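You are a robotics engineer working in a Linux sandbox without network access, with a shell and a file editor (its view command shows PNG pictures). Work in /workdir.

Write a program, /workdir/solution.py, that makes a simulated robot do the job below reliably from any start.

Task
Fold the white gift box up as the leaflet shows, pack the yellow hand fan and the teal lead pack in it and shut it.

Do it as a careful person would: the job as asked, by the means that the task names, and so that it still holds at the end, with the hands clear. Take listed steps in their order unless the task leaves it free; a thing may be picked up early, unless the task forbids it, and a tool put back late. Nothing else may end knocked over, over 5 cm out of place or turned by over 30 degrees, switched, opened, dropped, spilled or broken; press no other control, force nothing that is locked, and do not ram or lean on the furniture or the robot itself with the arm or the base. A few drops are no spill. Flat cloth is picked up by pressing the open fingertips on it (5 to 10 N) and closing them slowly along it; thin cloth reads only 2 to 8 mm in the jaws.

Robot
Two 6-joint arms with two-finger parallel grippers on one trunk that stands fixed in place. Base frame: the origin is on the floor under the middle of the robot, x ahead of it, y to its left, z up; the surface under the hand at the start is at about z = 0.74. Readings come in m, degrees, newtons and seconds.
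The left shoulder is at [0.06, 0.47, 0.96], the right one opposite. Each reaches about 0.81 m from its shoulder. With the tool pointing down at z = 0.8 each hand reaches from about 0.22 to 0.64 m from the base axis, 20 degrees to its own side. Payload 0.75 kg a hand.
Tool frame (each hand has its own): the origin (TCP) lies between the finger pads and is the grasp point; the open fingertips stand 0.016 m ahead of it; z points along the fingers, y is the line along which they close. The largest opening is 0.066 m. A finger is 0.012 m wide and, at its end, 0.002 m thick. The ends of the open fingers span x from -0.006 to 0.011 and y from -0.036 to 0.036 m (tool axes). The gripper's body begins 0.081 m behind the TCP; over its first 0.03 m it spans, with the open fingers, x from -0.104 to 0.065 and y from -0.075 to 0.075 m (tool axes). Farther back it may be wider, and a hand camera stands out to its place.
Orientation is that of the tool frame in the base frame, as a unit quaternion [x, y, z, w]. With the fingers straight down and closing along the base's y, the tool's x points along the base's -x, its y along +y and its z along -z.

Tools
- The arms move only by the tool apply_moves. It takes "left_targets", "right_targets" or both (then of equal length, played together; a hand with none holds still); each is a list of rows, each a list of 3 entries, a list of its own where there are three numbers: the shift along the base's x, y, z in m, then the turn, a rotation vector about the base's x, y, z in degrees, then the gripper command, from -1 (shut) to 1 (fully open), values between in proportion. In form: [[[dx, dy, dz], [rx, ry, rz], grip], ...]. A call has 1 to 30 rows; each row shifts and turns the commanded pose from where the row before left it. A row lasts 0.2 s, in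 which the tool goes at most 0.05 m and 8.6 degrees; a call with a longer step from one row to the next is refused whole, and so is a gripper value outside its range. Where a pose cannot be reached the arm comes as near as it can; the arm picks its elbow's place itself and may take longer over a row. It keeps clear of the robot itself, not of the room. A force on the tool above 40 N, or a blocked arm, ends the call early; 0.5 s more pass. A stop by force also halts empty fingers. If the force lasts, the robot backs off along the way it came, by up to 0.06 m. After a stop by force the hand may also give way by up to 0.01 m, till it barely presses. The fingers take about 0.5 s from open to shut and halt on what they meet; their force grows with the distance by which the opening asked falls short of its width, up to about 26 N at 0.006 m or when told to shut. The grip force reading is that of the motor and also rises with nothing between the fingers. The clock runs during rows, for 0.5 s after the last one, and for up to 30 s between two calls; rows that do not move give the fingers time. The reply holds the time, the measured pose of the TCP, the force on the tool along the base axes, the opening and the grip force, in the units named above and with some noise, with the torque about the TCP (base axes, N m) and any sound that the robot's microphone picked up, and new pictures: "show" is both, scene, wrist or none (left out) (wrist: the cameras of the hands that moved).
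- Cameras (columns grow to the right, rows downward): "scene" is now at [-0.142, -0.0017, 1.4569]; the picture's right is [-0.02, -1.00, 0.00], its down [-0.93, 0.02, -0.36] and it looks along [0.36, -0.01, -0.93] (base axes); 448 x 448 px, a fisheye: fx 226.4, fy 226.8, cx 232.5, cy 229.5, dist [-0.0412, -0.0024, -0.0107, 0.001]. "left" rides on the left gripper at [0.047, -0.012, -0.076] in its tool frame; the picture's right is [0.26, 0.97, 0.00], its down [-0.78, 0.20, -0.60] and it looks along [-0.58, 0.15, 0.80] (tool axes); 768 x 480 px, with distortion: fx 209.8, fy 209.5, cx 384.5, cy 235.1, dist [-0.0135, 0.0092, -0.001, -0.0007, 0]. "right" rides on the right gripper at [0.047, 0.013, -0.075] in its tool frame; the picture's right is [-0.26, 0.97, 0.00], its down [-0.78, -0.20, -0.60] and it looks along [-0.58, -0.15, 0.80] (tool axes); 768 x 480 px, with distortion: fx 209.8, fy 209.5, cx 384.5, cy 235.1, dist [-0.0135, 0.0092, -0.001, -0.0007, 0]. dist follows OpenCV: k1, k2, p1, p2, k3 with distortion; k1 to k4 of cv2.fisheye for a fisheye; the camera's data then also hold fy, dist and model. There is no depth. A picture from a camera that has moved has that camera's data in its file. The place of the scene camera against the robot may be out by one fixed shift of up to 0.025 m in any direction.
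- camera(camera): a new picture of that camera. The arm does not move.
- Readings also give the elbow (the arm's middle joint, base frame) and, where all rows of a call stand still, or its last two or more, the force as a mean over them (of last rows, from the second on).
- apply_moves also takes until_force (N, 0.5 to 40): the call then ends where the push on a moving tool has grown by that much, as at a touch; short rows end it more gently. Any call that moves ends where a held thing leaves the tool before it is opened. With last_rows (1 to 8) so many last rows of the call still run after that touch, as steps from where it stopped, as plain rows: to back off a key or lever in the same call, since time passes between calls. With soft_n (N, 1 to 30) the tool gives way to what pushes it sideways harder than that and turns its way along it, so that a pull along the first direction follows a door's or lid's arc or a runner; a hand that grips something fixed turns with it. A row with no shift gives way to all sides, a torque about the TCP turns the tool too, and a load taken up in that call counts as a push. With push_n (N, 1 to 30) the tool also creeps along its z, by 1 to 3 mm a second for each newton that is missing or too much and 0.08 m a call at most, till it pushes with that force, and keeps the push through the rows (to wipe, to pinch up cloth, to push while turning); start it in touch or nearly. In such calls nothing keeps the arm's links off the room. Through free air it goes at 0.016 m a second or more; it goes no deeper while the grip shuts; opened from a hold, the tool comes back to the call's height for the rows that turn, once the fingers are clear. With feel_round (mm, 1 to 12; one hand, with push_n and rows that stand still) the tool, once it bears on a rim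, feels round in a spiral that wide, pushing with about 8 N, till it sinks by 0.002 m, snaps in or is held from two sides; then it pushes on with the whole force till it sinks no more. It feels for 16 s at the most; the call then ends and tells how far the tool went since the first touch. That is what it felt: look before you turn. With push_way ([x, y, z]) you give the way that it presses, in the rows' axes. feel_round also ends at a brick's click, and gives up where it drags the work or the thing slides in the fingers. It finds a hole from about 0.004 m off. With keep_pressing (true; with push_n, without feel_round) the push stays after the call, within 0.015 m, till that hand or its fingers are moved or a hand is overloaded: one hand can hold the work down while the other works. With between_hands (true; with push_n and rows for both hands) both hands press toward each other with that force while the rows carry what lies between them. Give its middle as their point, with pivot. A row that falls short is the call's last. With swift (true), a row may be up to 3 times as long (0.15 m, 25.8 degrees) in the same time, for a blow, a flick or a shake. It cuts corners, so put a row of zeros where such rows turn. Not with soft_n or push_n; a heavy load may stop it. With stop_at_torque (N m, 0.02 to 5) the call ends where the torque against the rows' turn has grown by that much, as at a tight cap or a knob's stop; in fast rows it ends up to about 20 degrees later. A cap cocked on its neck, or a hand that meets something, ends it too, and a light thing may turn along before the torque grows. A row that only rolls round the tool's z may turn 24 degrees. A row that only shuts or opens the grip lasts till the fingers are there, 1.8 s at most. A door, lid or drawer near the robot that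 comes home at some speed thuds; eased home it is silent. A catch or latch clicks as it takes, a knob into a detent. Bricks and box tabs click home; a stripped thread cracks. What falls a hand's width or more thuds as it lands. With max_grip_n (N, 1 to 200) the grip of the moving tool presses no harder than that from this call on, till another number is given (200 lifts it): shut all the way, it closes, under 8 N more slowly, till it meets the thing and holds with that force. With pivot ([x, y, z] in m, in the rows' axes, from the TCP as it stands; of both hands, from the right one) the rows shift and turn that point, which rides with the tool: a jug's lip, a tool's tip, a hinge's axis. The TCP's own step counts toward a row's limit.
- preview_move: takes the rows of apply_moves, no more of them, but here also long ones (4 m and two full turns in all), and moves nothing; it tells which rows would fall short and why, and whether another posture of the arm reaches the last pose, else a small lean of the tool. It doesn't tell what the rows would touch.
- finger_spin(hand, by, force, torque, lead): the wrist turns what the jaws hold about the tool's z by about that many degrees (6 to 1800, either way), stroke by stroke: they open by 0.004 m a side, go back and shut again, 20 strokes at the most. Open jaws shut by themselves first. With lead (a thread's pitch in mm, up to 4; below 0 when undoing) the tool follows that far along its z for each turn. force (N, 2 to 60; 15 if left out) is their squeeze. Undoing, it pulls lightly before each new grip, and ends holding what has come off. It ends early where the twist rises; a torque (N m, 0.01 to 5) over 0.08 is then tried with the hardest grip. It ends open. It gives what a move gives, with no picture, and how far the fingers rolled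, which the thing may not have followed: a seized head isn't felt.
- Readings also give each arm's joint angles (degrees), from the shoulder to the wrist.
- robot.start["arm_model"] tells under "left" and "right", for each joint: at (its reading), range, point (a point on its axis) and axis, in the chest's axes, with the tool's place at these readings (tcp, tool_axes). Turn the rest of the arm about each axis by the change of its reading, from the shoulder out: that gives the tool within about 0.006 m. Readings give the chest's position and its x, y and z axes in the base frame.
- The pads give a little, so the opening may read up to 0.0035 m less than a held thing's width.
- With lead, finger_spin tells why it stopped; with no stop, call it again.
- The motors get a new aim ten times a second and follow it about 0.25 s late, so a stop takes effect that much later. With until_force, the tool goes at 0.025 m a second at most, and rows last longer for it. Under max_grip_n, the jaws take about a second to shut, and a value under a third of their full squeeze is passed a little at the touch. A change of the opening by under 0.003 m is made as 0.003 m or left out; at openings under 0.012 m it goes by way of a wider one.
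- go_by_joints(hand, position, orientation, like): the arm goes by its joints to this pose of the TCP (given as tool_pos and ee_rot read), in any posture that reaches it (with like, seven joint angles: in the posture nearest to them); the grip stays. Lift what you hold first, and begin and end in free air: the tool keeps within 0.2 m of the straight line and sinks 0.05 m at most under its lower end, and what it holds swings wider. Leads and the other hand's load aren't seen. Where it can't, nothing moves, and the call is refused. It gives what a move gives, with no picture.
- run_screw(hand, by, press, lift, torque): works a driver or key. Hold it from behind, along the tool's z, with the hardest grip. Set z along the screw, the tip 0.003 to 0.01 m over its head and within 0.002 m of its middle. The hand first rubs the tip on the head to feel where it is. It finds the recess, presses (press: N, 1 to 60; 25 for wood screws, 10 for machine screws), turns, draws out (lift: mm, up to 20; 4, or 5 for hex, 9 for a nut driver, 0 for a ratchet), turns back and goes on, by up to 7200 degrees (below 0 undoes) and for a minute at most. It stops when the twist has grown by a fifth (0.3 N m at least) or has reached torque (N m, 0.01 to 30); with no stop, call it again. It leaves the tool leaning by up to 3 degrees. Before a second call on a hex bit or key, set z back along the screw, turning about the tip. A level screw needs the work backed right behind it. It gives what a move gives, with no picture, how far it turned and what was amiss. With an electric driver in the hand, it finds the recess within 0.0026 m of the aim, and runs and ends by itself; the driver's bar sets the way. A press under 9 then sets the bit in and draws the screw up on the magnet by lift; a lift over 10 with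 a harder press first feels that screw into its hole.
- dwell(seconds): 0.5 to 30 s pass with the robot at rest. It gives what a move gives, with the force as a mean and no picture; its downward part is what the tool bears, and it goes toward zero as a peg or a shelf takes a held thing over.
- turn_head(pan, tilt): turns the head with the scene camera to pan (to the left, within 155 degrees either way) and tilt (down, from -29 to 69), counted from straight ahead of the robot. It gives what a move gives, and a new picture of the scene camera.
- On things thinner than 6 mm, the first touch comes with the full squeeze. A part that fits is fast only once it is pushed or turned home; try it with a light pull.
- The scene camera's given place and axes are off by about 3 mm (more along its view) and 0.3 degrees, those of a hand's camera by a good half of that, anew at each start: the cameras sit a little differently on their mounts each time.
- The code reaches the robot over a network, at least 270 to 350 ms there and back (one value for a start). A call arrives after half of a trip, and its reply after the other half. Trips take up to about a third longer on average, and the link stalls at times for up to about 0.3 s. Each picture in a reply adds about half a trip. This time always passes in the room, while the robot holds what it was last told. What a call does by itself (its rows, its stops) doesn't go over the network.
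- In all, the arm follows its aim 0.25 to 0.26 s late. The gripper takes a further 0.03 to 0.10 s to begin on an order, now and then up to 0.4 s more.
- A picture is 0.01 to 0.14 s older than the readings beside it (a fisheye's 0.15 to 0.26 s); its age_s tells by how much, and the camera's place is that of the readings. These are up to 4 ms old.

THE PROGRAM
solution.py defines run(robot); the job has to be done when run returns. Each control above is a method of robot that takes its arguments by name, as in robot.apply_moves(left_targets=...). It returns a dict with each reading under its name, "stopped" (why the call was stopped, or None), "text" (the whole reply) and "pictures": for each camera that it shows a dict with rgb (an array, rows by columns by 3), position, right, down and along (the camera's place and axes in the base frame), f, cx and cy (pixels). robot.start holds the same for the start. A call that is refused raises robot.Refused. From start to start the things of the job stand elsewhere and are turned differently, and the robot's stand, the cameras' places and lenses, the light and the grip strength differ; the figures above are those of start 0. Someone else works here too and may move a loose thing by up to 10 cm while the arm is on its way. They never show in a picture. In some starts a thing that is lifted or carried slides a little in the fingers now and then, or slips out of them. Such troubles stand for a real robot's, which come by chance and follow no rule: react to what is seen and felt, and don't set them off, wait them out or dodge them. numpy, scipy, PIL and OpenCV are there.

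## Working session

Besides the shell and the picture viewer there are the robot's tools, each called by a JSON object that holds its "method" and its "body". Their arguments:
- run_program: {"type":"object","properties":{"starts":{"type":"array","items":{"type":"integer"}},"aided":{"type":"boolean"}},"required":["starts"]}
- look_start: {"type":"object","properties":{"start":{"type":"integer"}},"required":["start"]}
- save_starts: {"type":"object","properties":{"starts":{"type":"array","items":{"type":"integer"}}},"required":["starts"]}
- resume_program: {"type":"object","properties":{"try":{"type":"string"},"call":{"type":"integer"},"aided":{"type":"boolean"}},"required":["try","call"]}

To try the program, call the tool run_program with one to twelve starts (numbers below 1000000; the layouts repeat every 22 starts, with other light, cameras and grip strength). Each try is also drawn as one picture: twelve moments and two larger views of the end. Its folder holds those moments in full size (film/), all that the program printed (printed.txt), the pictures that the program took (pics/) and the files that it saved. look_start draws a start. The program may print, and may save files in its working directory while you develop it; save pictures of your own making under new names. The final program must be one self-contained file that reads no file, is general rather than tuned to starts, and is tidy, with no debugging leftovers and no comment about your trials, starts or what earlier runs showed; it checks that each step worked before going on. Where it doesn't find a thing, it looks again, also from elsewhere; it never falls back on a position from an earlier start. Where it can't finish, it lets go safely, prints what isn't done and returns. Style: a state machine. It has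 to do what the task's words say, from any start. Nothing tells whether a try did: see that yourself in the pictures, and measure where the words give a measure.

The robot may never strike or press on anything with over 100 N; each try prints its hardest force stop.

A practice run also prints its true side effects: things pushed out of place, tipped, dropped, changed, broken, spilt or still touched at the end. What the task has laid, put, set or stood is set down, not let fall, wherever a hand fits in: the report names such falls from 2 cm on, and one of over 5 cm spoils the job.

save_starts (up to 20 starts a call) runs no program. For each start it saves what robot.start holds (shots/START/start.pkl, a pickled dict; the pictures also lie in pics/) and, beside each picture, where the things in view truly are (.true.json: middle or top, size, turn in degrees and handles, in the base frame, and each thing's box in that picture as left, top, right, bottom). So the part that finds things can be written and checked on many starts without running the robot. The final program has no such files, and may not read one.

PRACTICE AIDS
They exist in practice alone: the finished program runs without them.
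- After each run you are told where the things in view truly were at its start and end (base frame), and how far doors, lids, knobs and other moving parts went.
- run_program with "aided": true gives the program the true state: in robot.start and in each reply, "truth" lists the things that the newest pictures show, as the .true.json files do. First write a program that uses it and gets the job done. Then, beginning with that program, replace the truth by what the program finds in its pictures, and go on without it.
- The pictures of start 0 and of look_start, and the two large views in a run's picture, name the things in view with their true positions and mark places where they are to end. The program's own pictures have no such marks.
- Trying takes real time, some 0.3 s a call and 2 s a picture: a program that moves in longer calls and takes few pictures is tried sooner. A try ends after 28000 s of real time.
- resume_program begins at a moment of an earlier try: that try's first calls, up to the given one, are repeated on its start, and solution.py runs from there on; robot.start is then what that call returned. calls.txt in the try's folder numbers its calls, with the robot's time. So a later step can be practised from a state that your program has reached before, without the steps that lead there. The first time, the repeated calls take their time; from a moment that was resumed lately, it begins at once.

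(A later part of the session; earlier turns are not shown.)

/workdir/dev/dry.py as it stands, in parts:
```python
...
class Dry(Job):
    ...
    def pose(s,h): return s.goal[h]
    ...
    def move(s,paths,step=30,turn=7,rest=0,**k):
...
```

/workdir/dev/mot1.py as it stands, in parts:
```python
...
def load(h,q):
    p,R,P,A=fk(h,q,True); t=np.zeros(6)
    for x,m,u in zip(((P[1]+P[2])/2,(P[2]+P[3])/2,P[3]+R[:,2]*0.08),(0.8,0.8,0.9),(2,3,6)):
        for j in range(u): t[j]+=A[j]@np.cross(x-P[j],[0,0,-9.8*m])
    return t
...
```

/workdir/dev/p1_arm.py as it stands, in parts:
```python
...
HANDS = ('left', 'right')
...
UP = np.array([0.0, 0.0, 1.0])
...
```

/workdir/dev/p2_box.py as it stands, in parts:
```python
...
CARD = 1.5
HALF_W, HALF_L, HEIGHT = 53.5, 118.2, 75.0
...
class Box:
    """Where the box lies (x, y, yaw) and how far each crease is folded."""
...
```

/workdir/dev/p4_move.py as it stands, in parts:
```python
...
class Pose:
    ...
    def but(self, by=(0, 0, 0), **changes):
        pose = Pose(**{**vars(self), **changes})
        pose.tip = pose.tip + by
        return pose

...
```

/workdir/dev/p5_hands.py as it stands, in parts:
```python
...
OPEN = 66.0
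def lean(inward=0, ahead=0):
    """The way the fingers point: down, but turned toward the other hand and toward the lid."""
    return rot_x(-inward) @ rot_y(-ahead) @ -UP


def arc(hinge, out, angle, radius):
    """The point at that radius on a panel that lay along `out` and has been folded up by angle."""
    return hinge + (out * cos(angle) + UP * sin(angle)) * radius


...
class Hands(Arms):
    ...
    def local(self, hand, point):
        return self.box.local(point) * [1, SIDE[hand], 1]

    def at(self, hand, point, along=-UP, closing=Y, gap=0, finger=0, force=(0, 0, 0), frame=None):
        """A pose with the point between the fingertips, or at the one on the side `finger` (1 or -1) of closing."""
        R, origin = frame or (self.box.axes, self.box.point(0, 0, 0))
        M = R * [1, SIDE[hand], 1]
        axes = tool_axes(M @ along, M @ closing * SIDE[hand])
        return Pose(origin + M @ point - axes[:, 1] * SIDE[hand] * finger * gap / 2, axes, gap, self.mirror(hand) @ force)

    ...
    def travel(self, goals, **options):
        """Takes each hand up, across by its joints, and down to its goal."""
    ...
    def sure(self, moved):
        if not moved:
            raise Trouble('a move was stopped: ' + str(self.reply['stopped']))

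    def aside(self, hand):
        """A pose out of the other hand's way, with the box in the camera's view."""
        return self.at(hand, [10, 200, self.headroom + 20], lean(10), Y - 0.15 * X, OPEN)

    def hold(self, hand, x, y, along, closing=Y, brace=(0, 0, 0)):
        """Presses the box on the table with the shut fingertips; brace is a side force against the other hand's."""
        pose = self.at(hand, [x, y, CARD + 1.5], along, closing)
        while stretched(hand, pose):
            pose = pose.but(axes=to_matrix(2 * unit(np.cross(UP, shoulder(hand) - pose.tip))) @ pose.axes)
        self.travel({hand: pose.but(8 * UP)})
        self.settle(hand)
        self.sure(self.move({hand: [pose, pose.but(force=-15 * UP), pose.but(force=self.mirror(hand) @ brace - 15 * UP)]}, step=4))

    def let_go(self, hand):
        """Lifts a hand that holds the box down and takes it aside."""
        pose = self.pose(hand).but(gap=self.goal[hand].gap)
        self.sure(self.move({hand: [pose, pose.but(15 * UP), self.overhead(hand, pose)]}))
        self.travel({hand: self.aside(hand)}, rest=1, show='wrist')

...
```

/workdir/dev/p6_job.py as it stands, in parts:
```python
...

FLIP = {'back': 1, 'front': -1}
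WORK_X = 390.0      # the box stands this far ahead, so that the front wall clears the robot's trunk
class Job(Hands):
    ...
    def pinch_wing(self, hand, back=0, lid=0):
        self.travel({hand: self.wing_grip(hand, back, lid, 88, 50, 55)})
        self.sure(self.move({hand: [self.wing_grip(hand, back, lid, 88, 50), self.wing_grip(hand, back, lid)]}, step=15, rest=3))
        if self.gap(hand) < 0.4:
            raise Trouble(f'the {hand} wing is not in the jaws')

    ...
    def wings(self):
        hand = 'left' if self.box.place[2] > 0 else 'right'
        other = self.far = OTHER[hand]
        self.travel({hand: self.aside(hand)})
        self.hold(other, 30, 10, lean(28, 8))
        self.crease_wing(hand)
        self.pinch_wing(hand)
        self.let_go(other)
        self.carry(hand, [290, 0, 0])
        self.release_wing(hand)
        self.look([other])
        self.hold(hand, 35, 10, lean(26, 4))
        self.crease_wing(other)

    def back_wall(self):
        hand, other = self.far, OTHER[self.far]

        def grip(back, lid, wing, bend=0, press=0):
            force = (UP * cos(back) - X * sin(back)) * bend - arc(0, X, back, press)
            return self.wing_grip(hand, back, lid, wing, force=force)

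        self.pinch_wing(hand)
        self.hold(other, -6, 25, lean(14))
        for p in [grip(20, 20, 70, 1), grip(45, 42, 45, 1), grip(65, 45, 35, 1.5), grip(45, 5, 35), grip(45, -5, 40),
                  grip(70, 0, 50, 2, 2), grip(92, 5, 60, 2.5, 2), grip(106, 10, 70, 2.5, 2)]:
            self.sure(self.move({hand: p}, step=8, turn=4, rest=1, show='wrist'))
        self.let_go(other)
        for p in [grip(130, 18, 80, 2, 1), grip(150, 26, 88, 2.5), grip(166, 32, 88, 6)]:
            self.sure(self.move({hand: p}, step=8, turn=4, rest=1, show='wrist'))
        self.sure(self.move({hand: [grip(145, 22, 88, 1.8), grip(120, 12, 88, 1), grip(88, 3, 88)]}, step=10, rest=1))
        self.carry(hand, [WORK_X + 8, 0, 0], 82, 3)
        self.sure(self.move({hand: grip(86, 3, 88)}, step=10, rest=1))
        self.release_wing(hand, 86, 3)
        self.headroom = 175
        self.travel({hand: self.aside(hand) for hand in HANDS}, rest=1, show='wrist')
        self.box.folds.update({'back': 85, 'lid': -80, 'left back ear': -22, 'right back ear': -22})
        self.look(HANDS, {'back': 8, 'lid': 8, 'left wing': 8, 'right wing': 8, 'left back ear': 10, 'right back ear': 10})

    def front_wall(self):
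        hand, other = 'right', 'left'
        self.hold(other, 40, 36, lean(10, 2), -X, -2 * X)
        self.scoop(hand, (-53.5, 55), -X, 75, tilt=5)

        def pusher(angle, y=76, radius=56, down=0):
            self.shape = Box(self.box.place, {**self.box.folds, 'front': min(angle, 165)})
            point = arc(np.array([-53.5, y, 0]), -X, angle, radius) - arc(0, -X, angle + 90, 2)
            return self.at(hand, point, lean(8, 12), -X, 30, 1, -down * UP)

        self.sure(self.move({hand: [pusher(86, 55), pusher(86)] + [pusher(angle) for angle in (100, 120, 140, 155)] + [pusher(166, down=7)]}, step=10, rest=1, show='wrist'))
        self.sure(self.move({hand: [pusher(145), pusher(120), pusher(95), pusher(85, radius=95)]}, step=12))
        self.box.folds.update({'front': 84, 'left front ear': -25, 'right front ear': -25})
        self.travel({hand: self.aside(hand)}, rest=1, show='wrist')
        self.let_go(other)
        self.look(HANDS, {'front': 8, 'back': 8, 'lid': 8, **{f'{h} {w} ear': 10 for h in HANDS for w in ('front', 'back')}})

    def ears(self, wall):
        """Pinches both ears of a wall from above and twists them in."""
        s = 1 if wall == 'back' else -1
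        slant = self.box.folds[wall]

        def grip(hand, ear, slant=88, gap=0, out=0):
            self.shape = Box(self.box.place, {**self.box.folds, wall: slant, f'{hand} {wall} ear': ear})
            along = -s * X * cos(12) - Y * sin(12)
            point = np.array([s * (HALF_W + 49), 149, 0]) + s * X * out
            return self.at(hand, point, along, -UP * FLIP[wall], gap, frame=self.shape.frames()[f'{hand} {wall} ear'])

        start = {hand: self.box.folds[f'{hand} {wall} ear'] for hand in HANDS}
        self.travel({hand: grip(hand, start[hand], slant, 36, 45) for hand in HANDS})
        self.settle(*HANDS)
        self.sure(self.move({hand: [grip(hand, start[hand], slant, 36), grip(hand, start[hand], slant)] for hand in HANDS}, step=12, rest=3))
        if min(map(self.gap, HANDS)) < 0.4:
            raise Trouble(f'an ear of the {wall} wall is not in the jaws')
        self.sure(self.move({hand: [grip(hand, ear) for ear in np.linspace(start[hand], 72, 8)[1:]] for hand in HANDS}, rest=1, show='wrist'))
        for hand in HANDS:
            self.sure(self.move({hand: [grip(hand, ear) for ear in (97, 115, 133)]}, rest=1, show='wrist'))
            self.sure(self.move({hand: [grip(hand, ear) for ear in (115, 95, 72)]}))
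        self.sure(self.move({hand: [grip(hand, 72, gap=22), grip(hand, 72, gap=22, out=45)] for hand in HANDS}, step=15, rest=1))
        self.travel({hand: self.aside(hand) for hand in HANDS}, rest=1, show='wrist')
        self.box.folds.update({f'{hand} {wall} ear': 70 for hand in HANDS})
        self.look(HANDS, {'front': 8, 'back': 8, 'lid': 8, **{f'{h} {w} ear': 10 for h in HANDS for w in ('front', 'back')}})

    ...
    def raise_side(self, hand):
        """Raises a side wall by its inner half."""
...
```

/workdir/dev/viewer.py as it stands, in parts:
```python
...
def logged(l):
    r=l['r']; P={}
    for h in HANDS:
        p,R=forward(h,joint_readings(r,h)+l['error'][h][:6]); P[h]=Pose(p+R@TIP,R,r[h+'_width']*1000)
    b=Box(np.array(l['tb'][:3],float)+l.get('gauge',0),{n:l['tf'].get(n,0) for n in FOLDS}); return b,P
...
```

```bash
cd /workdir/dev
python3 - <<'E'
import re
s=open('p6_job.py').read()
old=s[s.index("        self.let_go(other)\n        for p in [grip(130"):s.index("        self.sure(self.move({hand: [grip(145, 22")]
new='''        self.sure(self.move({other: [self.pose(other).but(gap=0), presser(150, 26).but(95 * UP)]}))
        self.sure(self.move({hand: [grip(130, 18, 80, 2, 1), grip(150, 26, 88, 2.5)]}, step=8, turn=4))
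        self.sure(self.move({other: presser(150, 26).but(4 * UP)}, rest=1, show='wrist'))
        for down in (6, 12, 18):
            self.sure(self.move({hand: grip(164, 31, 88, 1), other: presser(164, 31).but(force=-down * UP)}, step=6, rest=2, show='wrist'))
        self.sure(self.move({hand: grip(155, 28, 88, 2), other: presser(150, 26).but(20 * UP)}))
        self.travel({other: self.aside(other)})
'''
s=s.replace(old,new)
s=s.replace('''        self.pinch_wing(hand)
        self.hold(other, -6, 25''','''        def presser(back, lid):
            return self.at(other, arc(arc(np.array([HALF_W, 70, CARD + 2]), X, back, HEIGHT), X, lid, 12), lean(14))

        self.pinch_wing(hand)
        self.hold(other, -6, 25''')
s=s.replace("[pusher(166, down=7)]}, step=10, rest=1, show='wrist'))","[pusher(166, down=7)]}, step=10, rest=1, show='wrist'))\n        for down in (12, 18):\n            self.sure(self.move({hand: pusher(166, down=down)}, rest=2, show='wrist'))")
s=s.replace("FLIP = {'back': 1, 'front': -1}","FLIP = {'back': 1, 'front': 1}")
s=s.replace("for ear in (97, 115, 133)]","for ear in (97, 115, 135, 157)]").replace("for ear in (115, 95, 72)]","for ear in (135, 110, 86)]").replace("np.linspace(start[hand], 72, 8)","np.linspace(start[hand], 80, 8)").replace("grip(hand, 72, gap=22), grip(hand, 72, gap=22, out=45)","grip(hand, 86, gap=22), grip(hand, 86, gap=22, out=45)").replace("ear': 70 for hand","ear': 85 for hand")
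open('p6_job.py','w').write(s)
E
python3 dry.py 2,4,0 "_wings,back_wall,front_wall,ears('back'),ears('front')"
```

```text
2 (312, 18, 4)
  30 back_wall {lrail/left wing: 3.5, rcam/right wing: 0.0}
  31 back_wall {right singular: 15, lrail/left wing: 3.5}
  32 back_wall {lrail/left wing: 3.5}
  33 back_wall {lrail/left wing: 3.5}
  34 back_wall {lrail/left wing: 3.5}
  35 back_wall {lrail/left wing: 3.5}
  36 back_wall {lrail/left wing: 3.5}
  37 back_wall {lrail/left wing: 3.5}
  41 back_wall {lrail/left wing: 1.2}
  42 back_wall {lrail/left wing: 1.2}
  43 back_wall {lrail/left wing: 1.2}
  49 release_wi<back_wall {right stretched: 29}
  51 travel<hold {lf-1/back: 0.0, lf-1/lid: 0.0}
  52 hold<front_wall {ld405/left wing: 4.9}
  53 travel<scoop {ld405/left wing: 4.9}
  54 scoop<front_wall {ld405/left wing: 4.9}
  55 scoop<front_wall {ld405/left wing: 4.9}
  56 scoop<front_wall {Lcam/Rf+1: 18.6, ld405/left wing: 4.9}
  57 scoop<front_wall {ld405/left wing: 4.9}
  58 front_wall {Lcam/Rcam: 19.0, ld405/left wing: 4.9}
  59 front_wall {Lcam/Rcam: 19.0, ld405/left wing: 4.9}
  60 front_wall {Lcam/Rcam: 19.0, ld405/left wing: 4.9}
  61 front_wall {ld405/left wing: 4.9}
  62 travel<front_wall {ld405/left wing: 4.9}
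  63 let_go<front_wall {lf-1/back: 0.0, lf-1/lid: 0.0}
  66 ears {lrail/left wing: 0.1, rrail/right wing: 0.1}
  77 ears {Ld405/Rrail: 1.1}
  78 ears {ld405/left wing: 0.0}
  79 ears {Lrail/Rd405: 0.0, ld405/left wing: 0.0}
  80 ears {Lrail/Rd405: 21.6, ld405/left wing: 0.0, rd405/right wing: 0.0}
4 (338, -105, 30)
  30 back_wall {lrail/left wing: 3.5, rcam/right wing: 0.0}
  31 back_wall {right singular: 15, lrail/left wing: 3.5}
  32 back_wall {lrail/left wing: 3.5}
  33 back_wall {lrail/left wing: 3.5}
  34 back_wall {lrail/left wing: 3.5}
  35 back_wall {lrail/left wing: 3.5}
  36 back_wall {lrail/left wing: 3.5}
  37 back_wall {lrail/left wing: 3.5}
  41 back_wall {lrail/left wing: 1.2}
  42 back_wall {lrail/left wing: 1.2}
  43 back_wall {lrail/left wing: 1.2}
  49 release_wi<back_wall {right stretched: 29}
  51 travel<hold {lf-1/back: 0.0, lf-1/lid: 0.0}
  52 hold<front_wall {ld405/left wing: 4.9}
  53 travel<scoop {ld405/left wing: 4.9}
  54 scoop<front_wall {ld405/left wing: 4.9}
  55 scoop<front_wall {ld405/left wing: 4.9}
  56 scoop<front_wall {Lcam/Rf+1: 18.6, ld405/left wing: 4.9}
  57 scoop<front_wall {ld405/left wing: 4.9}
  58 front_wall {Lcam/Rcam: 19.0, ld405/left wing: 4.9}
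  59 front_wall {Lcam/Rcam: 19.0, ld405/left wing: 4.9}
  60 front_wall {Lcam/Rcam: 19.0, ld405/left wing: 4.9}
  61 front_wall {ld405/left wing: 4.9}
  62 travel<front_wall {ld405/left wing: 4.9}
  63 let_go<front_wall {lf-1/back: 0.0, lf-1/lid: 0.0}
  66 ears {lrail/left wing: 0.1, rrail/right wing: 0.1}
  77 ears {Ld405/Rrail: 1.1}
  78 ears {ld405/left wing: 0.0}
  79 ears {Lrail/Rd405: 0.0, ld405/left wing: 0.0}
  80 ears {Lrail/Rd405: 21.6, ld405/left wing: 0.0, rd405/right wing: 0.0}
0 (365, -142, -29)
  30 back_wall {lcam/left wing: 0.0, rrail/right wing: 3.5}
  31 back_wall {left singular: 15, rrail/right wing: 3.5}
  32 back_wall {rrail/right wing: 3.5}
  33 back_wall {rrail/right wing: 3.5}
  34 back_wall {rrail/right wing: 3.5}
  35 back_wall {rrail/right wing: 3.5}
  36 back_wall {rrail/right wing: 3.5}
  37 back_wall {rrail/right wing: 3.5}
  41 back_wall {rrail/right wing: 1.2}
  42 back_wall {rrail/right wing: 1.2}
  43 back_wall {rrail/right wing: 1.2}
  49 release_wi<back_wall {left stretched: 29}
  51 travel<hold {lf-1/back: 0.0, lf-1/lid: 0.0}
  52 hold<front_wall {ld405/left wing: 4.9}
  53 travel<scoop {ld405/left wing: 4.9}
  54 scoop<front_wall {ld405/left wing: 4.9}
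  55 scoop<front_wall {ld405/left wing: 4.9}
  56 scoop<front_wall {Lcam/Rf+1: 18.6, ld405/left wing: 4.9}
  57 scoop<front_wall {ld405/left wing: 4.9}
  58 front_wall {Lcam/Rcam: 19.0, ld405/left wing: 4.9}
  59 front_wall {Lcam/Rcam: 19.0, ld405/left wing: 4.9}
  60 front_wall {Lcam/Rcam: 19.0, ld405/left wing: 4.9}
  61 front_wall {ld405/left wing: 4.9}
  62 travel<front_wall {ld405/left wing: 4.9}
  63 let_go<front_wall {lf-1/back: 0.0, lf-1/lid: 0.0}
  66 ears {lrail/left wing: 0.1, rrail/right wing: 0.1}
  77 ears {Ld405/Rrail: 1.1}
  78 ears {ld405/left wing: 0.0}
  79 ears {Lrail/Rd405: 0.0, ld405/left wing: 0.0}
  80 ears {Lrail/Rd405: 21.6, ld405/left wing: 0.0, rd405/right wing: 0.0}
time 226
```

```bash
cd /workdir/dev; python3 - <<'E'
s=open('p6_job.py').read()
s=s.replace("FLIP = {'back': 1, 'front': 1}","FLIP = {'back': 1, 'front': -1}\nTWIST = {'back': 157, 'front': 133}")
s=s.replace("for ear in (97, 115, 135, 157)]","for ear in np.linspace(80, TWIST[wall], 5)[1:]]").replace("for ear in (135, 110, 86)]","for ear in np.linspace(TWIST[wall], rest, 4)[1:]]").replace("grip(hand, 86, gap=22), grip(hand, 86, gap=22, out=45)","grip(hand, rest, gap=22), grip(hand, rest, gap=22, out=45)").replace("ear': 85 for hand","ear': rest for hand").replace("slant = self.box.folds[wall]","slant, rest = self.box.folds[wall], 0.59 * (TWIST[wall] - 12)")
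open('p6_job.py','w').write(s)
E
python3 dry.py 2 "_wings,_back_wall,_front_wall,ears('back'),ears('front')"; cd ..; ./mr b1
```

```text
2 (312, 18, 4)
  66 ears {lrail/left wing: 0.1, rrail/right wing: 0.1}
time 220
```

{"method": "run_program", "body": {"starts": [2], "aided": true}}

```text
start 2: the program ran to its end; ended at 103 s after 41 calls; force stops 1, the hardest at 40 N; side effects: gift box is still touched; gift box right dust is still touched; picture: runs/036_start2/film.png
truly, at the start (base frame, m): white gift box middle [0.312, 0.018, 0.741], turned -86.0 degrees; yellow hand fan middle [0.448, 0.446, 0.774], turned -15.0 degrees; white gift box inside top [0.316, 0.018, 0.742], turned -86.0 degrees; teal lead pack middle [0.44, -0.285, 0.751], turned -155.0 degrees; white gift box left back ear middle [0.393, 0.163, 0.741], turned to 0.0 degrees (shut 90.0, open 0.0); white gift box left lid wing middle [0.484, 0.167, 0.741], turned to 0.0 degrees (shut 90.0, open 0.0); white gift box left inner wall middle [0.298, 0.253, 0.741], turned to 0.0 degrees (shut 90.0, open 0.0); white gift box right outer wall middle [0.322, -0.138, 0.741], turned to -0.0 degrees (shut 90.0, open 0.0); white gift box right back ear middle [0.41, -0.116, 0.741], turned to 0.0 degrees (shut 90.0, open 0.0); white gift box left wall top middle [0.3, 0.214, 0.741], turned to 0.0 degrees (shut 90.0, open 0.0); white gift box back wall middle [0.403, 0.024, 0.741], turned to -0.0 degrees (shut 90.0, open 0.0); white gift box right wall top middle [0.324, -0.177, 0.741], turned to 0.0 degrees (shut 90.0, open 0.0); white gift box left outer wall middle [0.303, 0.174, 0.741], turned to -0.0 degrees (shut 90.0, open 0.0); white gift box right front ear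 middle [0.232, -0.127, 0.741], turned to -0.0 degrees (shut 90.0, open 0.0); white gift box front wall middle [0.222, 0.013, 0.741], turned to -0.0 degrees (shut 90.0, open 0.0); white gift box right inner wall middle [0.327, -0.216, 0.741], turned to 0.0 degrees (shut 90.0, open 0.0)
truly, at the end (base frame, m): white gift box middle [0.29, 0.011, 0.742], turned -89.0 degrees; yellow hand fan middle [0.448, 0.446, 0.774], turned -15.0 degrees; white gift box inside top [0.294, 0.011, 0.743], turned -89.0 degrees; teal lead pack middle [0.44, -0.285, 0.751], turned -155.0 degrees; white gift box right lid wing middle [0.473, -0.097, 0.771], turned to 84.6 degrees (shut 90.0, open 0.0); white gift box back wall middle [0.381, 0.013, 0.743], turned to 0.4 degrees (shut 90.0, open 0.0); white gift box right back ear middle [0.382, -0.127, 0.744], turned to 0.7 degrees (shut 90.0, open 0.0); white gift box front wall middle [0.199, 0.008, 0.742], turned to 0.4 degrees (shut 90.0, open 0.0); white gift box lid middle [0.47, 0.015, 0.742], turned to -1.3 degrees (shut 90.0, open 0.0); white gift box left back ear middle [0.375, 0.153, 0.742], turned to 0.6 degrees (shut 90.0, open 0.0); white gift box tuck flap middle [0.557, 0.017, 0.742], turned to 0.5 degrees (shut 90.0, open 0.0); white gift box left outer wall middle [0.286, 0.167, 0.741], turned to 0.4 degrees (shut 90.0, open 0.0); white gift box right outer wall middle [0.293, -0.145, 0.743], turned to -0.0 degrees (shut 90.0, open 0.0); white gift box left lid wing middle [0.468, 0.127, 0.77], turned to 87.6 degrees (shut 90.0, open 0.0); white gift box right front ear middle [0.204, -0.131, 0.743], turned to 0.3 degrees (shut 90.0, open 0.0); white gift box left inner wall middle [0.284, 0.246, 0.741], turned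 to -0.0 degrees (shut 90.0, open 0.0)
truly, parts that move: white gift box left back ear turns from 90 (shut) to 0 (open) degrees: 0 at the start, 0 to 0.6 on the way, 0.6 at the end; white gift box left lid wing turns from 90 (shut) to 0 (open) degrees: 0 at the start, -0.1 to 172 on the way, 87.6 at the end; white gift box left inner wall turns from 90 (shut) to 0 (open) degrees: 0 at the start, -0.1 to 0 on the way, -0 at the end; white gift box right outer wall turns from 90 (shut) to 0 (open) degrees: -0 at the start, -0 to 0.3 on the way, -0 at the end; white gift box right back ear turns from 90 (shut) to 0 (open) degrees: 0 at the start, 0 to 0.7 on the way, 0.7 at the end; white gift box left wall top turns from 90 (shut) to 0 (open) degrees: 0 at the start, -0.1 to 0 on the way, -0.1 at the end; white gift box back wall turns from 90 (shut) to 0 (open) degrees: -0 at the start, -0 to 3.3 on the way, 0.4 at the end; white gift box right wall top turns from 90 (shut) to 0 (open) degrees: 0 at the start, 0 to 0 on the way, -0 at the end
box [316.5  15.7   3.2] gauge [ 4.5 -2.3 -0.8]
  . edge [-0.8 63.3 -0.7]
  . MISSED
  . edge [-3.1 61.2 -1. ]
  . MISSED
  . edge [-3.8 58.6 -0.8]
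  look 34 t86 [294.  -2.   1.] err [-0.5  0.7  0.4] 140 
  . edge [-1.7 65.3 -1.7]
  !! 41 stopped in row 4 (left hand): the force on the tool passed its limit at 40 N (the readings are from after the stop); the commanded pose is now the measured one []
<run_path>.Trouble: a move was stopped: stopped in row 4 (left hand): the force on the tool passed its limit at 40 N (the readings are from after the stop); the commanded pose is now the measured one ['body:979', 'wings:806', 'crease_wing:768', 'scoop:723', 'sure:682']
real 97 (290, 10, 1.0, 0) lw=88 lid=-1 rw=85
```

```bash
cd /workdir/dev; cat > lg.py <<'E'
"""lg.py RUN a b [names] : per-call forces, tips and true folds"""
import sys,glob
exec(open('/workdir/dev/viewer.py').read().split("if __name__")[0])
np.set_printoptions(precision=1,suppress=True,linewidth=200)
L=pickle.load(open(sorted(glob.glob(f'/workdir/runs/{sys.argv[1]}*'))[-1]+'/log.pkl','rb'))
sh=lambda n: n if ' ' not in n else ''.join(w[0] for w in n.split())
for l in L:
    if int(sys.argv[2])<=l['n']<=int(sys.argv[3]):
        r=l['r']; st=pickle.loads(l['state']); b=Box(**st['box']); _,P=logged(l) if l['tb'] else (0,{})
        print(l['n'],l['tag'][:14].ljust(14),'t%.0f'%r['time_s'],*['%s %s g%.1f F%s'%(h[0],b.local(P[h].tip),P[h].gap,np.round(r[h+'_ft_force']).astype(int)) for h in HANDS],l['tb'],*['%s=%.0f'%(sh(k),v) for k,v in l['tf'].items() if sh(k) in sys.argv[4:]])
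E
python3 lg.py 036 8 41 lw rw; grep -n -A12 "def scoop" p5_hands.py | head -5
```

```text
8 travel<wings   t22 l [ 10.3 200.1 139.4] g66.0 F[ 0  1 -6] r [ -12.3 -119.2  107.8] g66.0 F[ 5  4 -2] (312, 18, 4.0, 0) lw=0 rw=0
9 travel<hold    t25 l [ 10.3 199.5 140.4] g66.0 F[ 1 -2 -6] r [31.9 -9.1 12.7] g0.0 F[1 1 2] (312, 18, 4.0, 0) lw=0 rw=0
10 hold<wings     t28 l [ 10.8 199.1 140.9] g66.0 F[ 2  0 -4] r [30.2 -9.6  2.5] g0.0 F[ 4  6 14] (312, 18, 4.0, 0) lw=0 rw=0
11 travel<scoop   t31 l [189.9 145.4  13.2] g66.0 F[0 0 3] r [29.9 -9.9  2.4] g0.0 F[ 4  6 15] (312, 18, 4.0, 0) lw=-0 rw=0
12 scoop<crease_w t33 l [189.6 140.7   4.5] g66.0 F[-8 18  6] r [ 29.8 -10.9   2.8] g0.0 F[ 0  1 20] (312, 17, 3.0, 0) lw=-0 rw=0
13 scoop<crease_w t36 l [183.2  99.3  57.6] g66.0 F[-11   6   1] r [ 28.9 -11.5   2.2] g0.0 F[ 3  4 17] (312, 17, 3.0, 0) lw=-0 rw=0
14 scoop<crease_w t38 l [190.4  82.7  42.3] g66.0 F[-9  7  3] r [ 29.3 -11.3   2.3] g0.0 F[ 3  3 16] (312, 17, 3.0, 0) lw=0 rw=0
15 scoop<crease_w t40 l [190.7 108.9  42.7] g0.0 F[10 -9 -4] r [ 29.3 -11.3   2.3] g0.0 F[ 2  4 18] (312, 17, 3.0, 0) lw=0 rw=0
16 travel<scoop   t43 l [189.3 147.3  13.2] g66.0 F[-1  1  3] r [ 29.3 -11.3   2.3] g0.0 F[ 3  3 17] (312, 17, 3.0, 0) lw=0 rw=0
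17 scoop<crease_w t45 l [187.3 138.4   4.6] g66.0 F[ 0 14  9] r [ 29.  -11.6   2.1] g0.0 F[ 2 -1 20] (312, 16, 2.0, 0) lw=0 rw=0
18 scoop<crease_w t47 l [184.1  97.8  57.8] g66.0 F[-10   8   2] r [ 29.7 -12.    3. ] g0.0 F[ 2  1 19] (312, 16, 2.0, 0) lw=4 rw=0
19 scoop<crease_w t50 l [190.7  81.6  41.8] g66.0 F[-10   8   3] r [ 29.3 -12.5   2.4] g0.0 F[ 2  1 18] (312, 16, 2.0, 0) lw=4 rw=0
20 scoop<crease_w t52 l [190.9 108.3  41.7] g0.0 F[12 -9 -3] r [ 29.3 -12.5   2.4] g0.0 F[ 2  1 18] (312, 16, 2.0, 0) lw=4 rw=0
21 travel<scoop   t54 l [189.7 146.2  13.3] g65.8 F[0 0 3] r [ 29.3 -12.5   2.4] g0.0 F[ 1  2 18] (312, 16, 2.0, 0) lw=4 rw=0
22 scoop<crease_w t57 l [186.6 135.6   4.7] g66.0 F[-10  19   9] r [ 29.3 -12.5   2.4] g0.0 F[ 1 -1 20] (312, 16, 2.0, 0) lw=4 rw=0
23 scoop<crease_w t59 l [183.7  99.4  57.6] g66.0 F[-10   9   0] r [ 29.3 -12.5   2.4] g0.0 F[ 1  0 19] (312, 16, 2.0, 0) lw=64 rw=0
24 scoop<crease_w t62 l [191.2  81.6  42.8] g66.0 F[-10   9   3] r [ 29.3 -12.5   2.4] g0.0 F[ 2  0 19] (312, 16, 2.0, 0) lw=75 rw=0
25 scoop<crease_w t64 l [192.7 104.7  44.8] g1.0 F[ 10 -10  -5] r [ 29.3 -12.5   2.4] g0.0 F[ 1  0 19] (311, 15, 2.0, 0) lw=84 rw=0
26 crease_win<win t67 l [190.6  50.2   7.7] g36.5 F[-16  14  10] r [ 29.3 -12.5   2.4] g0.0 F[ 1  2 18] (311, 15, 2.0, 0) lw=172 rw=0
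27 crease_win<win t70 l [191.7  89.3 109.2] g49.8 F[13 -9 -1] r [ 29.3 -12.5   2.4] g0.0 F[ 0  0 19] (311, 15, 2.0, 0) lw=90 rw=0
28 travel<pinch_w t72 l [187.5 111.2  82.1] g49.8 F[ 2 -2  4] r [ 29.3 -12.5   2.4] g0.0 F[ 1  0 19] (311, 15, 2.0, 0) lw=90 rw=0
29 pinch_wing<win t75 l [181.6 104.8  25.8] g1.0 F[ 9 -7  7] r [ 29.3 -12.5   2.4] g0.0 F[ 0  0 18] (312, 16, 2.0, 0) lw=86 rw=0
30 let_go<wings   t78 l [181.6 104.8  25.8] g1.0 F[ 6 -5  7] r [ 28.3 -13.9 119.8] g0.0 F[-2 -2 -5] (312, 16, 2.0, 0) lw=86 rw=0
31 travel<let_go  t81 l [181.8 104.7  26.3] g1.0 F[ 5 -6  7] r [   8.8 -198.1  140.8] g66.0 F[ 6  6 -2] (312, 15, 2.0, 0) lw=86 rw=0
32 carry<wings    t83 l [162.3  86.3  26.7] g0.8 F[-7  7  3] r [   8.3 -198.5  140.3] g66.0 F[ 6  5 -2] (290, 0, 1.0, 0) lw=88 rw=0
33 release_wi<win t86 l [186.4 110.5  70.8] g39.8 F[-1  0 -5] r [  45.9 -182.8  140.5] g66.0 F[ 4  6 -2] (290, 0, 1.0, 0) lw=88 rw=0
34 look<look      t86 l [183.4 110.4  70.8] g39.8 F[-1  0 -5] r [  40.2 -181.5  140.5] g66.0 F[ 4  6 -2] (290, 0, 1.0, 0) lw=88 rw=0
35 travel<hold    t90 l [36.6  9.  12.7] g0.0 F[ 2 -2  2] r [  39.8 -181.9  140.7] g66.0 F[ 4  3 -2] (290, 0, 1.0, 0) lw=88 rw=0
36 hold<wings     t92 l [34.1 10.5  2.1] g0.0 F[-1 -2 14] r [  39.8 -181.9  140.7] g66.0 F[ 3  3 -2] (290, 0, 1.0, 0) lw=88 rw=0
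37 travel<scoop   t94 l [33.5  9.9  2.4] g0.0 F[-1 -1 17] r [ 188.  -144.1   12.9] g66.0 F[2 3 2] (290, 1, 1.0, 0) lw=88 rw=0
38 scoop<crease_w t97 l [34.2 10.2  2.6] g0.0 F[-2  1 19] r [ 188.3 -143.     2.8] g66.0 F[ -7 -22   8] (290, 1, 1.0, 0) lw=88 rw=0
39 scoop<crease_w t99 l [33.8 10.4  2.5] g0.0 F[-1  0 19] r [ 181.8 -100.7   54.9] g66.0 F[-10  -9   0] (290, 1, 1.0, 0) lw=88 rw=67
40 scoop<crease_w t102 l [33.5 10.6  2.4] g0.0 F[-2  0 20] r [191.  -85.2  38.8] g66.0 F[-10 -10   1] (290, 1, 1.0, 0) lw=88 rw=78
41 scoop<crease_w t103 l [33.3  9.7  5. ] g0.0 F[-2  2  0] r [ 191.9 -102.    42.3] g0.8 F[-8 -7  0] (290, 10, 1.0, 0) lw=88 rw=85
87:    def scoop(self, hand, hinge, out, length, tilt=8):
88-        """Lifts a flat panel by its edge with the pad of one open finger, and pinches it upright.
89-
90-        Gives a maker of poses for that finger on the panel's arc. A try that slips leaves the edge a
91-        little raised, which gives the next one a better purchase."""
```

```bash
cd /workdir/dev; sed -i 's/pose.but(force=-15 \* UP), pose.but(force=self.mirror(hand) @ brace - 15 \* UP)/pose.but(force=-13 * UP), pose.but(force=self.mirror(hand) @ brace - 13 * UP)/' p5_hands.py; sed -i 's/self.hold(other, 30, 10, lean(28, 8))/self.hold(other, 70, 30, lean(28, 12))/; s/self.hold(hand, 35, 10, lean(26, 4))/self.hold(hand, 70, 30, lean(24, 12))/' p6_job.py; python3 dry.py 2,14,0,4,5 "wings"; cd ..; ./mr b1
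```

```text
Still running in the background as job /tmp/bash_jobs.1000/3be233758e82 (pid 5108).
```

```bash
kill -- -$(cat /tmp/bash_jobs.1000/3be233758e82/pid); cd /workdir/dev; timeout 100 python3 dry.py 2,14 "wings"; cd ..; ./mr b1
```

```text
2 (312, 18, 4)
  13 let_go<wings {rf+1/back: 0.1, rf-1/back: 0.0}
14 (254, 22, 5)
  2 travel<hold {right singular: 14}
  3 hold<wings {right singular: 13}
  13 let_go<wings {right singular: 13, rf+1/back: 0.1, rf-1/back: 0.0}
time 64
```

{"method": "run_program", "body": {"starts": [2], "aided": true}}

```text
start 2: the program ran to its end; ended at 280 s after 101 calls; force stops 0; side effects: none; picture: runs/037_start2/film.png
truly, at the start (base frame, m): white gift box middle [0.312, 0.018, 0.741], turned -86.0 degrees; yellow hand fan middle [0.448, 0.446, 0.774], turned -15.0 degrees; white gift box inside top [0.316, 0.018, 0.742], turned -86.0 degrees; teal lead pack middle [0.44, -0.285, 0.751], turned -155.0 degrees; white gift box left back ear middle [0.393, 0.163, 0.741], turned to 0.0 degrees (shut 90.0, open 0.0); white gift box left lid wing middle [0.484, 0.167, 0.741], turned to 0.0 degrees (shut 90.0, open 0.0); white gift box left inner wall middle [0.298, 0.253, 0.741], turned to 0.0 degrees (shut 90.0, open 0.0); white gift box right outer wall middle [0.322, -0.138, 0.741], turned to -0.0 degrees (shut 90.0, open 0.0); white gift box right back ear middle [0.41, -0.116, 0.741], turned to 0.0 degrees (shut 90.0, open 0.0); white gift box left wall top middle [0.3, 0.214, 0.741], turned to 0.0 degrees (shut 90.0, open 0.0); white gift box back wall middle [0.403, 0.024, 0.741], turned to -0.0 degrees (shut 90.0, open 0.0); white gift box right wall top middle [0.324, -0.177, 0.741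], turned to 0.0 degrees (shut 90.0, open 0.0); white gift box left outer wall middle [0.303, 0.174, 0.741], turned to -0.0 degrees (shut 90.0, open 0.0); white gift box right front ear middle [0.232, -0.127, 0.741], turned to -0.0 degrees (shut 90.0, open 0.0); white gift box front wall middle [0.222, 0.013, 0.741], turned to -0.0 degrees (shut 90.0, open 0.0); white gift box right inner wall middle [0.327, -0.216, 0.741], turned to 0.0 degrees (shut 90.0, open 0.0)
truly, at the end (base frame, m): white gift box middle [0.391, -0.001, 0.741], turned -88.0 degrees; yellow hand fan middle [0.448, 0.446, 0.774], turned -15.0 degrees; white gift box inside top [0.395, -0.001, 0.742], turned -88.0 degrees; teal lead pack middle [0.442, -0.288, 0.751], turned -158.0 degrees; white gift box right lid wing middle [0.518, -0.111, 0.833], turned to 81.9 degrees (shut 90.0, open 0.0); white gift box left lid wing middle [0.511, 0.113, 0.834], turned to 89.6 degrees (shut 90.0, open 0.0); white gift box left back ear middle [0.424, 0.12, 0.781], turned to 80.9 degrees (shut 90.0, open 0.0); white gift box right back ear middle [0.431, -0.119, 0.781], turned to 82.1 degrees (shut 90.0, open 0.0); white gift box left front ear middle [0.354, 0.123, 0.778], turned to 68.7 degrees (shut 90.0, open 0.0); white gift box right front ear middle [0.362, -0.126, 0.778], turned to 69.1 degrees (shut 90.0, open 0.0); white gift box left wall top middle [0.384, 0.195, 0.741], turned to 0.3 degrees (shut 90.0, open 0.0); white gift box left inner wall middle [0.383, 0.234, 0.742], turned to 0.3 degrees (shut 90.0, open 0.0); white gift box right wall top middle [0.397, -0.197, 0.741], turned to 0.0 degrees (shut 90.0, open 0.0); white gift box right inner wall middle [0.398, -0.236, 0.741], turned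 to 0.0 degrees (shut 90.0, open 0.0); white gift box left outer wall middle [0.386, 0.155, 0.741], turned to 0.2 degrees (shut 90.0, open 0.0); white gift box right outer wall middle [0.395, -0.157, 0.741], turned to 0.0 degrees (shut 90.0, open 0.0)
truly, parts that move: white gift box left back ear turns from 90 (shut) to 0 (open) degrees: 0 at the start, -71.2 to 152.2 on the way, 80.9 at the end; white gift box left lid wing turns from 90 (shut) to 0 (open) degrees: 0 at the start, 0 to 172 on the way, 89.6 at the end; white gift box left inner wall turns from 90 (shut) to 0 (open) degrees: 0 at the start, 0 to 0.3 on the way, 0.3 at the end; white gift box right outer wall turns from 90 (shut) to 0 (open) degrees: -0 at the start, -0.3 to 0.4 on the way, 0 at the end; white gift box right back ear turns from 90 (shut) to 0 (open) degrees: 0 at the start, -71.2 to 154.9 on the way, 82.1 at the end; white gift box left wall top turns from 90 (shut) to 0 (open) degrees: 0 at the start, 0 to 0.4 on the way, 0.3 at the end; white gift box back wall turns from 90 (shut) to 0 (open) degrees: -0 at the start, -0 to 164.5 on the way, 79.5 at the end; white gift box right wall top turns from 90 (shut) to 0 (open) degrees: 0 at the start, 0 to 0.1 on the way, 0 at the end
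box [316.2  16.1   3.2] gauge [ 4.2 -1.9 -0.8]
  . edge [-1.1 64.4 -0.5]
  . MISSED
  . edge [-3.3 62.9 -0.4]
  look 29 t73 [293.   1.   1.] err [0.5 0.6 0.3] 140 
  . edge [-1.1 66.1 -1.7]
  . MISSED
  . edge [-3.6 63.9 -1.5]
  look 68 t169 [393.  -4.   0.] err [-0.4 -0.8  0.9] 269 back=81/80(23) lid=-84/-84(7) lw=75/71(15) rw=87/82(22) lbe=-29/-30(23) rbe=-36/-36(25)

#70 hold<front_wall | back=82 box=(390,-1,0.0,0)
#71 travel<scoop | box=(389,-1,0.0,0)
#72 scoop<front_wall | box=(390,-1,0.0,0)
  . edge [-75.5   2.   -0.3]
#73 scoop<front_wall | box=(392,-1,2.0,0) front=62 rbe=-32
#74 scoop<front_wall | front=76
#75 scoop<front_wall | box=(392,-1,2.0,1) front=85
#76 front_wall | box=(392,-1,2.0,0) front=157 lfe=-44 rfe=-44
#77 front_wall | front=164 lfe=-75 rfe=-75
#78 front_wall | lfe=-78 rfe=-78
#79 front_wall | front=94 lfe=-41 rfe=-41
  look 83 t213 [395.  -4.   2.] err [-1.3 -1.6  0.4] 313 front=93/94(0) back=82/82(24) lid=-84/-83(2) lfe=-40/-41(23) lbe=-28/-29(24) rfe=-41/-41(24) rbe=-32/-32(25)
#84 travel<ears | back=78 box=(392,-2,2.0,0) lbe=-28 lid=-89 lw=80 rw=84
#85 ears l e[-1  0 -2] w1.0 r e[ 1  0 -1] w1.0 | box=(391,-2,2.0,0) lw=90 rw=82
#86 ears l e[-2 -1 -1] w0.8 r e[-1 -1  1] w0.8 | back=88 lbe=79 rbe=80
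#87 ears l e[-3  1 -1] w1.0 | box=(391,-1,2.0,0) lbe=152 lid=-91
#88 ears l e[-2 -1 -1] w0.8 | box=(391,-2,2.0,0) lbe=85
#89 ears r e[-2 -1  1] w0.8 | box=(391,0,2.0,0) rbe=155
#90 ears r e[ 0 -2  2] w0.8 | back=86 box=(392,0,2.0,1) rbe=86
#91 ears l e[-1  0 -1] r e[-1  0  1] | back=83 box=(392,0,2.0,0) lbe=81 rbe=82
  look 92 t246 [395.  -4.   2.] err [-1.2 -1.7  0.3] 299 front=93/94(0) back=81/83(30) lid=-90/-90(5) lfe=-40/-41(24) lbe=85/81(17) rfe=-41/-41(20) rbe=83/82(18)
#94 ears l e[-1  0 -1] w0.8 r e[-1 -1 -3] w0.8 | box=(392,-1,2.0,0) lfe=-39
#95 ears l e[ 0  0 -1] w0.8 r e[-3 -1 -4] w0.8 | box=(389,-1,1.0,0) front=89 lfe=79 rfe=79
#96 ears l e[-1 -1 -1] w0.8 | back=80 box=(389,0,1.0,0) lfe=132
#97 ears l e[ 0  0 -1] w0.8 | box=(389,-1,2.0,0) lfe=71
#98 ears r e[-2 -1 -3] w0.8 | box=(389,-2,2.0,1) rfe=132
#99 ears r e[ 0 -1 -2] w0.8 | box=(391,-1,2.0,1) front=87 rfe=72
#100 ears l e[ 0  2 -2] r e[ 0  1 -2] | box=(391,-1,2.0,0) lfe=69 rfe=69
  look 101 t279 [394.  -4.   1.] err [-1.3 -1.1  0.2] 310 front=87/87(24) back=78/80(30) lid=-89/-90(7) lfe=73/69(14) lbe=85/81(18) rfe=73/69(13) rbe=84/82(19)
real 323 (391, -1, 2.0, 0) back=80 front=87 lbe=81 lfe=69 lw=90 lid=-90 rbe=82 rfe=69 rw=82
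```

```bash
cd /workdir/dev; cat > b2.py <<'E'
def body(m):
    h='left'; m.quiet=True; m.raise_side(h); m.quiet=False; g=partial(m.side_grip,h)
    m.move({h:g(42, 86, OPEN, 18, 45, -1, 20)}, step=10)
    for outer, inner, tool, gap, radius in ((60, 103, 45, 66, 15), (88, 132, 48, 66, 13), (90, 180, 58, 46, 14), (90, 228, 80, 36, 25), (90, 250, 88, 25, 45), (90, 263, 90, 14, 50)):
        m.move({h: g(outer, inner, gap, radius, tool, -1, 1)}, step=6, turn=4, rest=1, show='both')
    m.move({h:g(90,270,0,53,90,-1,1)},rest=3,show='both')
    m.move({h:g(90,270,40,53,90,0,-2)},rest=5,show='both')
E
cd ..; ./mr b2 037_start2 101
```

```text
travel<ears 279.3
```

{"method": "resume_program", "body": {"try": "037_start2", "call": 101, "aided": true}}

```text
start 2: the program ran to its end; ended at 334 s after 21 calls; force stops 0; side effects: gift box is still touched; gift box left inner is still touched; picture: runs/038_start2/film.png
truly, at the start (base frame, m): white gift box middle [0.312, 0.018, 0.741], turned -86.0 degrees; yellow hand fan middle [0.448, 0.446, 0.774], turned -15.0 degrees; white gift box inside top [0.316, 0.018, 0.742], turned -86.0 degrees; teal lead pack middle [0.44, -0.285, 0.751], turned -155.0 degrees; white gift box left back ear middle [0.393, 0.163, 0.741], turned to 0.0 degrees (shut 90.0, open 0.0); white gift box left lid wing middle [0.484, 0.167, 0.741], turned to 0.0 degrees (shut 90.0, open 0.0); white gift box left inner wall middle [0.298, 0.253, 0.741], turned to 0.0 degrees (shut 90.0, open 0.0); white gift box right outer wall middle [0.322, -0.138, 0.741], turned to -0.0 degrees (shut 90.0, open 0.0); white gift box right back ear middle [0.41, -0.116, 0.741], turned to 0.0 degrees (shut 90.0, open 0.0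); white gift box left wall top middle [0.3, 0.214, 0.741], turned to 0.0 degrees (shut 90.0, open 0.0); white gift box back wall middle [0.403, 0.024, 0.741], turned to -0.0 degrees (shut 90.0, open 0.0); white gift box right wall top middle [0.324, -0.177, 0.741], turned to 0.0 degrees (shut 90.0, open 0.0); white gift box left outer wall middle [0.303, 0.174, 0.741], turned to -0.0 degrees (shut 90.0, open 0.0); white gift box right front ear middle [0.232, -0.127, 0.741], turned to -0.0 degrees (shut 90.0, open 0.0); white gift box front wall middle [0.222, 0.013, 0.741], turned to -0.0 degrees (shut 90.0, open 0.0); white gift box right inner wall middle [0.327, -0.216, 0.741], turned to 0.0 degrees (shut 90.0, open 0.0)
truly, at the end (base frame, m): white gift box middle [0.388, -0.003, 0.741], turned -87.0 degrees; yellow hand fan middle [0.448, 0.446, 0.774], turned -15.0 degrees; white gift box inside top [0.392, -0.003, 0.742], turned -87.0 degrees; teal lead pack middle [0.445, -0.299, 0.751], turned -166.0 degrees; white gift box left outer wall middle [0.383, 0.115, 0.779], turned to 89.7 degrees (shut 90.0, open 0.0); white gift box left inner wall middle [0.384, 0.098, 0.785], turned to 115.1 degrees (shut 90.0, open 0.0); white gift box left wall top middle [0.383, 0.114, 0.818], turned to 43.7 degrees (shut 90.0, open 0.0); white gift box left front ear middle [0.345, 0.111, 0.781], turned to 89.4 degrees (shut 90.0, open 0.0); white gift box back wall middle [0.45, -0.001, 0.778], turned to 77.0 degrees (shut 90.0, open 0.0); white gift box front wall middle [0.326, -0.006, 0.777], turned to 76.7 degrees (shut 90.0, open 0.0); white gift box right back ear middle [0.432, -0.121, 0.781], turned to 81.7 degrees (shut 90.0, open 0.0); white gift box right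 front ear middle [0.354, -0.129, 0.781], turned to 68.7 degrees (shut 90.0, open 0.0); white gift box right outer wall middle [0.395, -0.159, 0.741], turned to 0.4 degrees (shut 90.0, open 0.0); white gift box left lid wing middle [0.511, 0.113, 0.831], turned to 89.3 degrees (shut 90.0, open 0.0); white gift box lid middle [0.51, 0.002, 0.804], turned to -88.4 degrees (shut 90.0, open 0.0); white gift box right wall top middle [0.397, -0.199, 0.741], turned to -0.2 degrees (shut 90.0, open 0.0)
truly, parts that move: white gift box left back ear turns from 90 (shut) to 0 (open) degrees: 0 at the start, -71.2 to 152.2 on the way, 89.4 at the end; white gift box left lid wing turns from 90 (shut) to 0 (open) degrees: 0 at the start, 0 to 172 on the way, 89.3 at the end; white gift box left inner wall turns from 90 (shut) to 0 (open) degrees: 0 at the start, 0 to 127.4 on the way, 115.1 at the end; white gift box right outer wall turns from 90 (shut) to 0 (open) degrees: -0 at the start, -0.3 to 0.7 on the way, 0.4 at the end; white gift box right back ear turns from 90 (shut) to 0 (open) degrees: 0 at the start, -71.2 to 154.9 on the way, 81.7 at the end; white gift box left wall top turns from 90 (shut) to 0 (open) degrees: 0 at the start, 0 to 53.5 on the way, 43.7 at the end; white gift box back wall turns from 90 (shut) to 0 (open) degrees: -0 at the start, -0 to 164.5 on the way, 77 at the end; white gift box right wall top turns from 90 (shut) to 0 (open) degrees: 0 at the start, -0.2 to 0.1 on the way, -0.2 at the end
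#105 scoop<raise_side | box=(390,-1,2.0,0)
  . edge [-1.8 72.6 -0.2]
#106 scoop<raise_side | li=38 lo=8 lt=16
#107 scoop<raise_side | li=60 lo=5 lt=14
#108 scoop<raise_side | back=78 box=(390,-4,2.0,0) li=69 lid=-88 lt=10
#109 raise_side | box=(389,-4,2.0,0) front=83 li=53 lo=27 lt=8
#110 raise_side | box=(389,-4,3.0,0) front=77 lfe=77 li=37 lo=52 lt=5
#111 raise_side | box=(389,-3,2.0,0) lbe=88 lfe=88 li=18 lo=86 lt=1
#112 raise_side | box=(388,-3,3.0,0) lbe=81 lfe=75 li=36 lo=46 lt=3
#113 raise_side | lfe=71 lo=40
#114  l e[-1  2 -2] | 
#115  l e[-1  2 -4] | lfe=80 li=42 lo=59 lt=6
#116  l e[ 0  1 -2] | back=76 lbe=89 lfe=89 li=45 lo=88
#117  l e[2 0 0] | lbe=94 lfe=94 li=81 lo=91 lt=15
#118  l e[ 1 -1 -1] | lbe=90 lfe=90 li=127
#119  l e[ 1 -5  4] | lt=27
#120  l e[ 1 -6  8] | li=122 lt=43
#121  l e[ 2 -1 10] w7.0 | li=124 lt=54
#122  l e[ 2 -4  6] | li=115 lt=44
real 68 (388, -3, 3.0, 0) back=77 front=77 lbe=89 lfe=89 li=115 lo=90 lt=44 lw=89 lid=-88 rbe=82 rfe=69 rw=82
```

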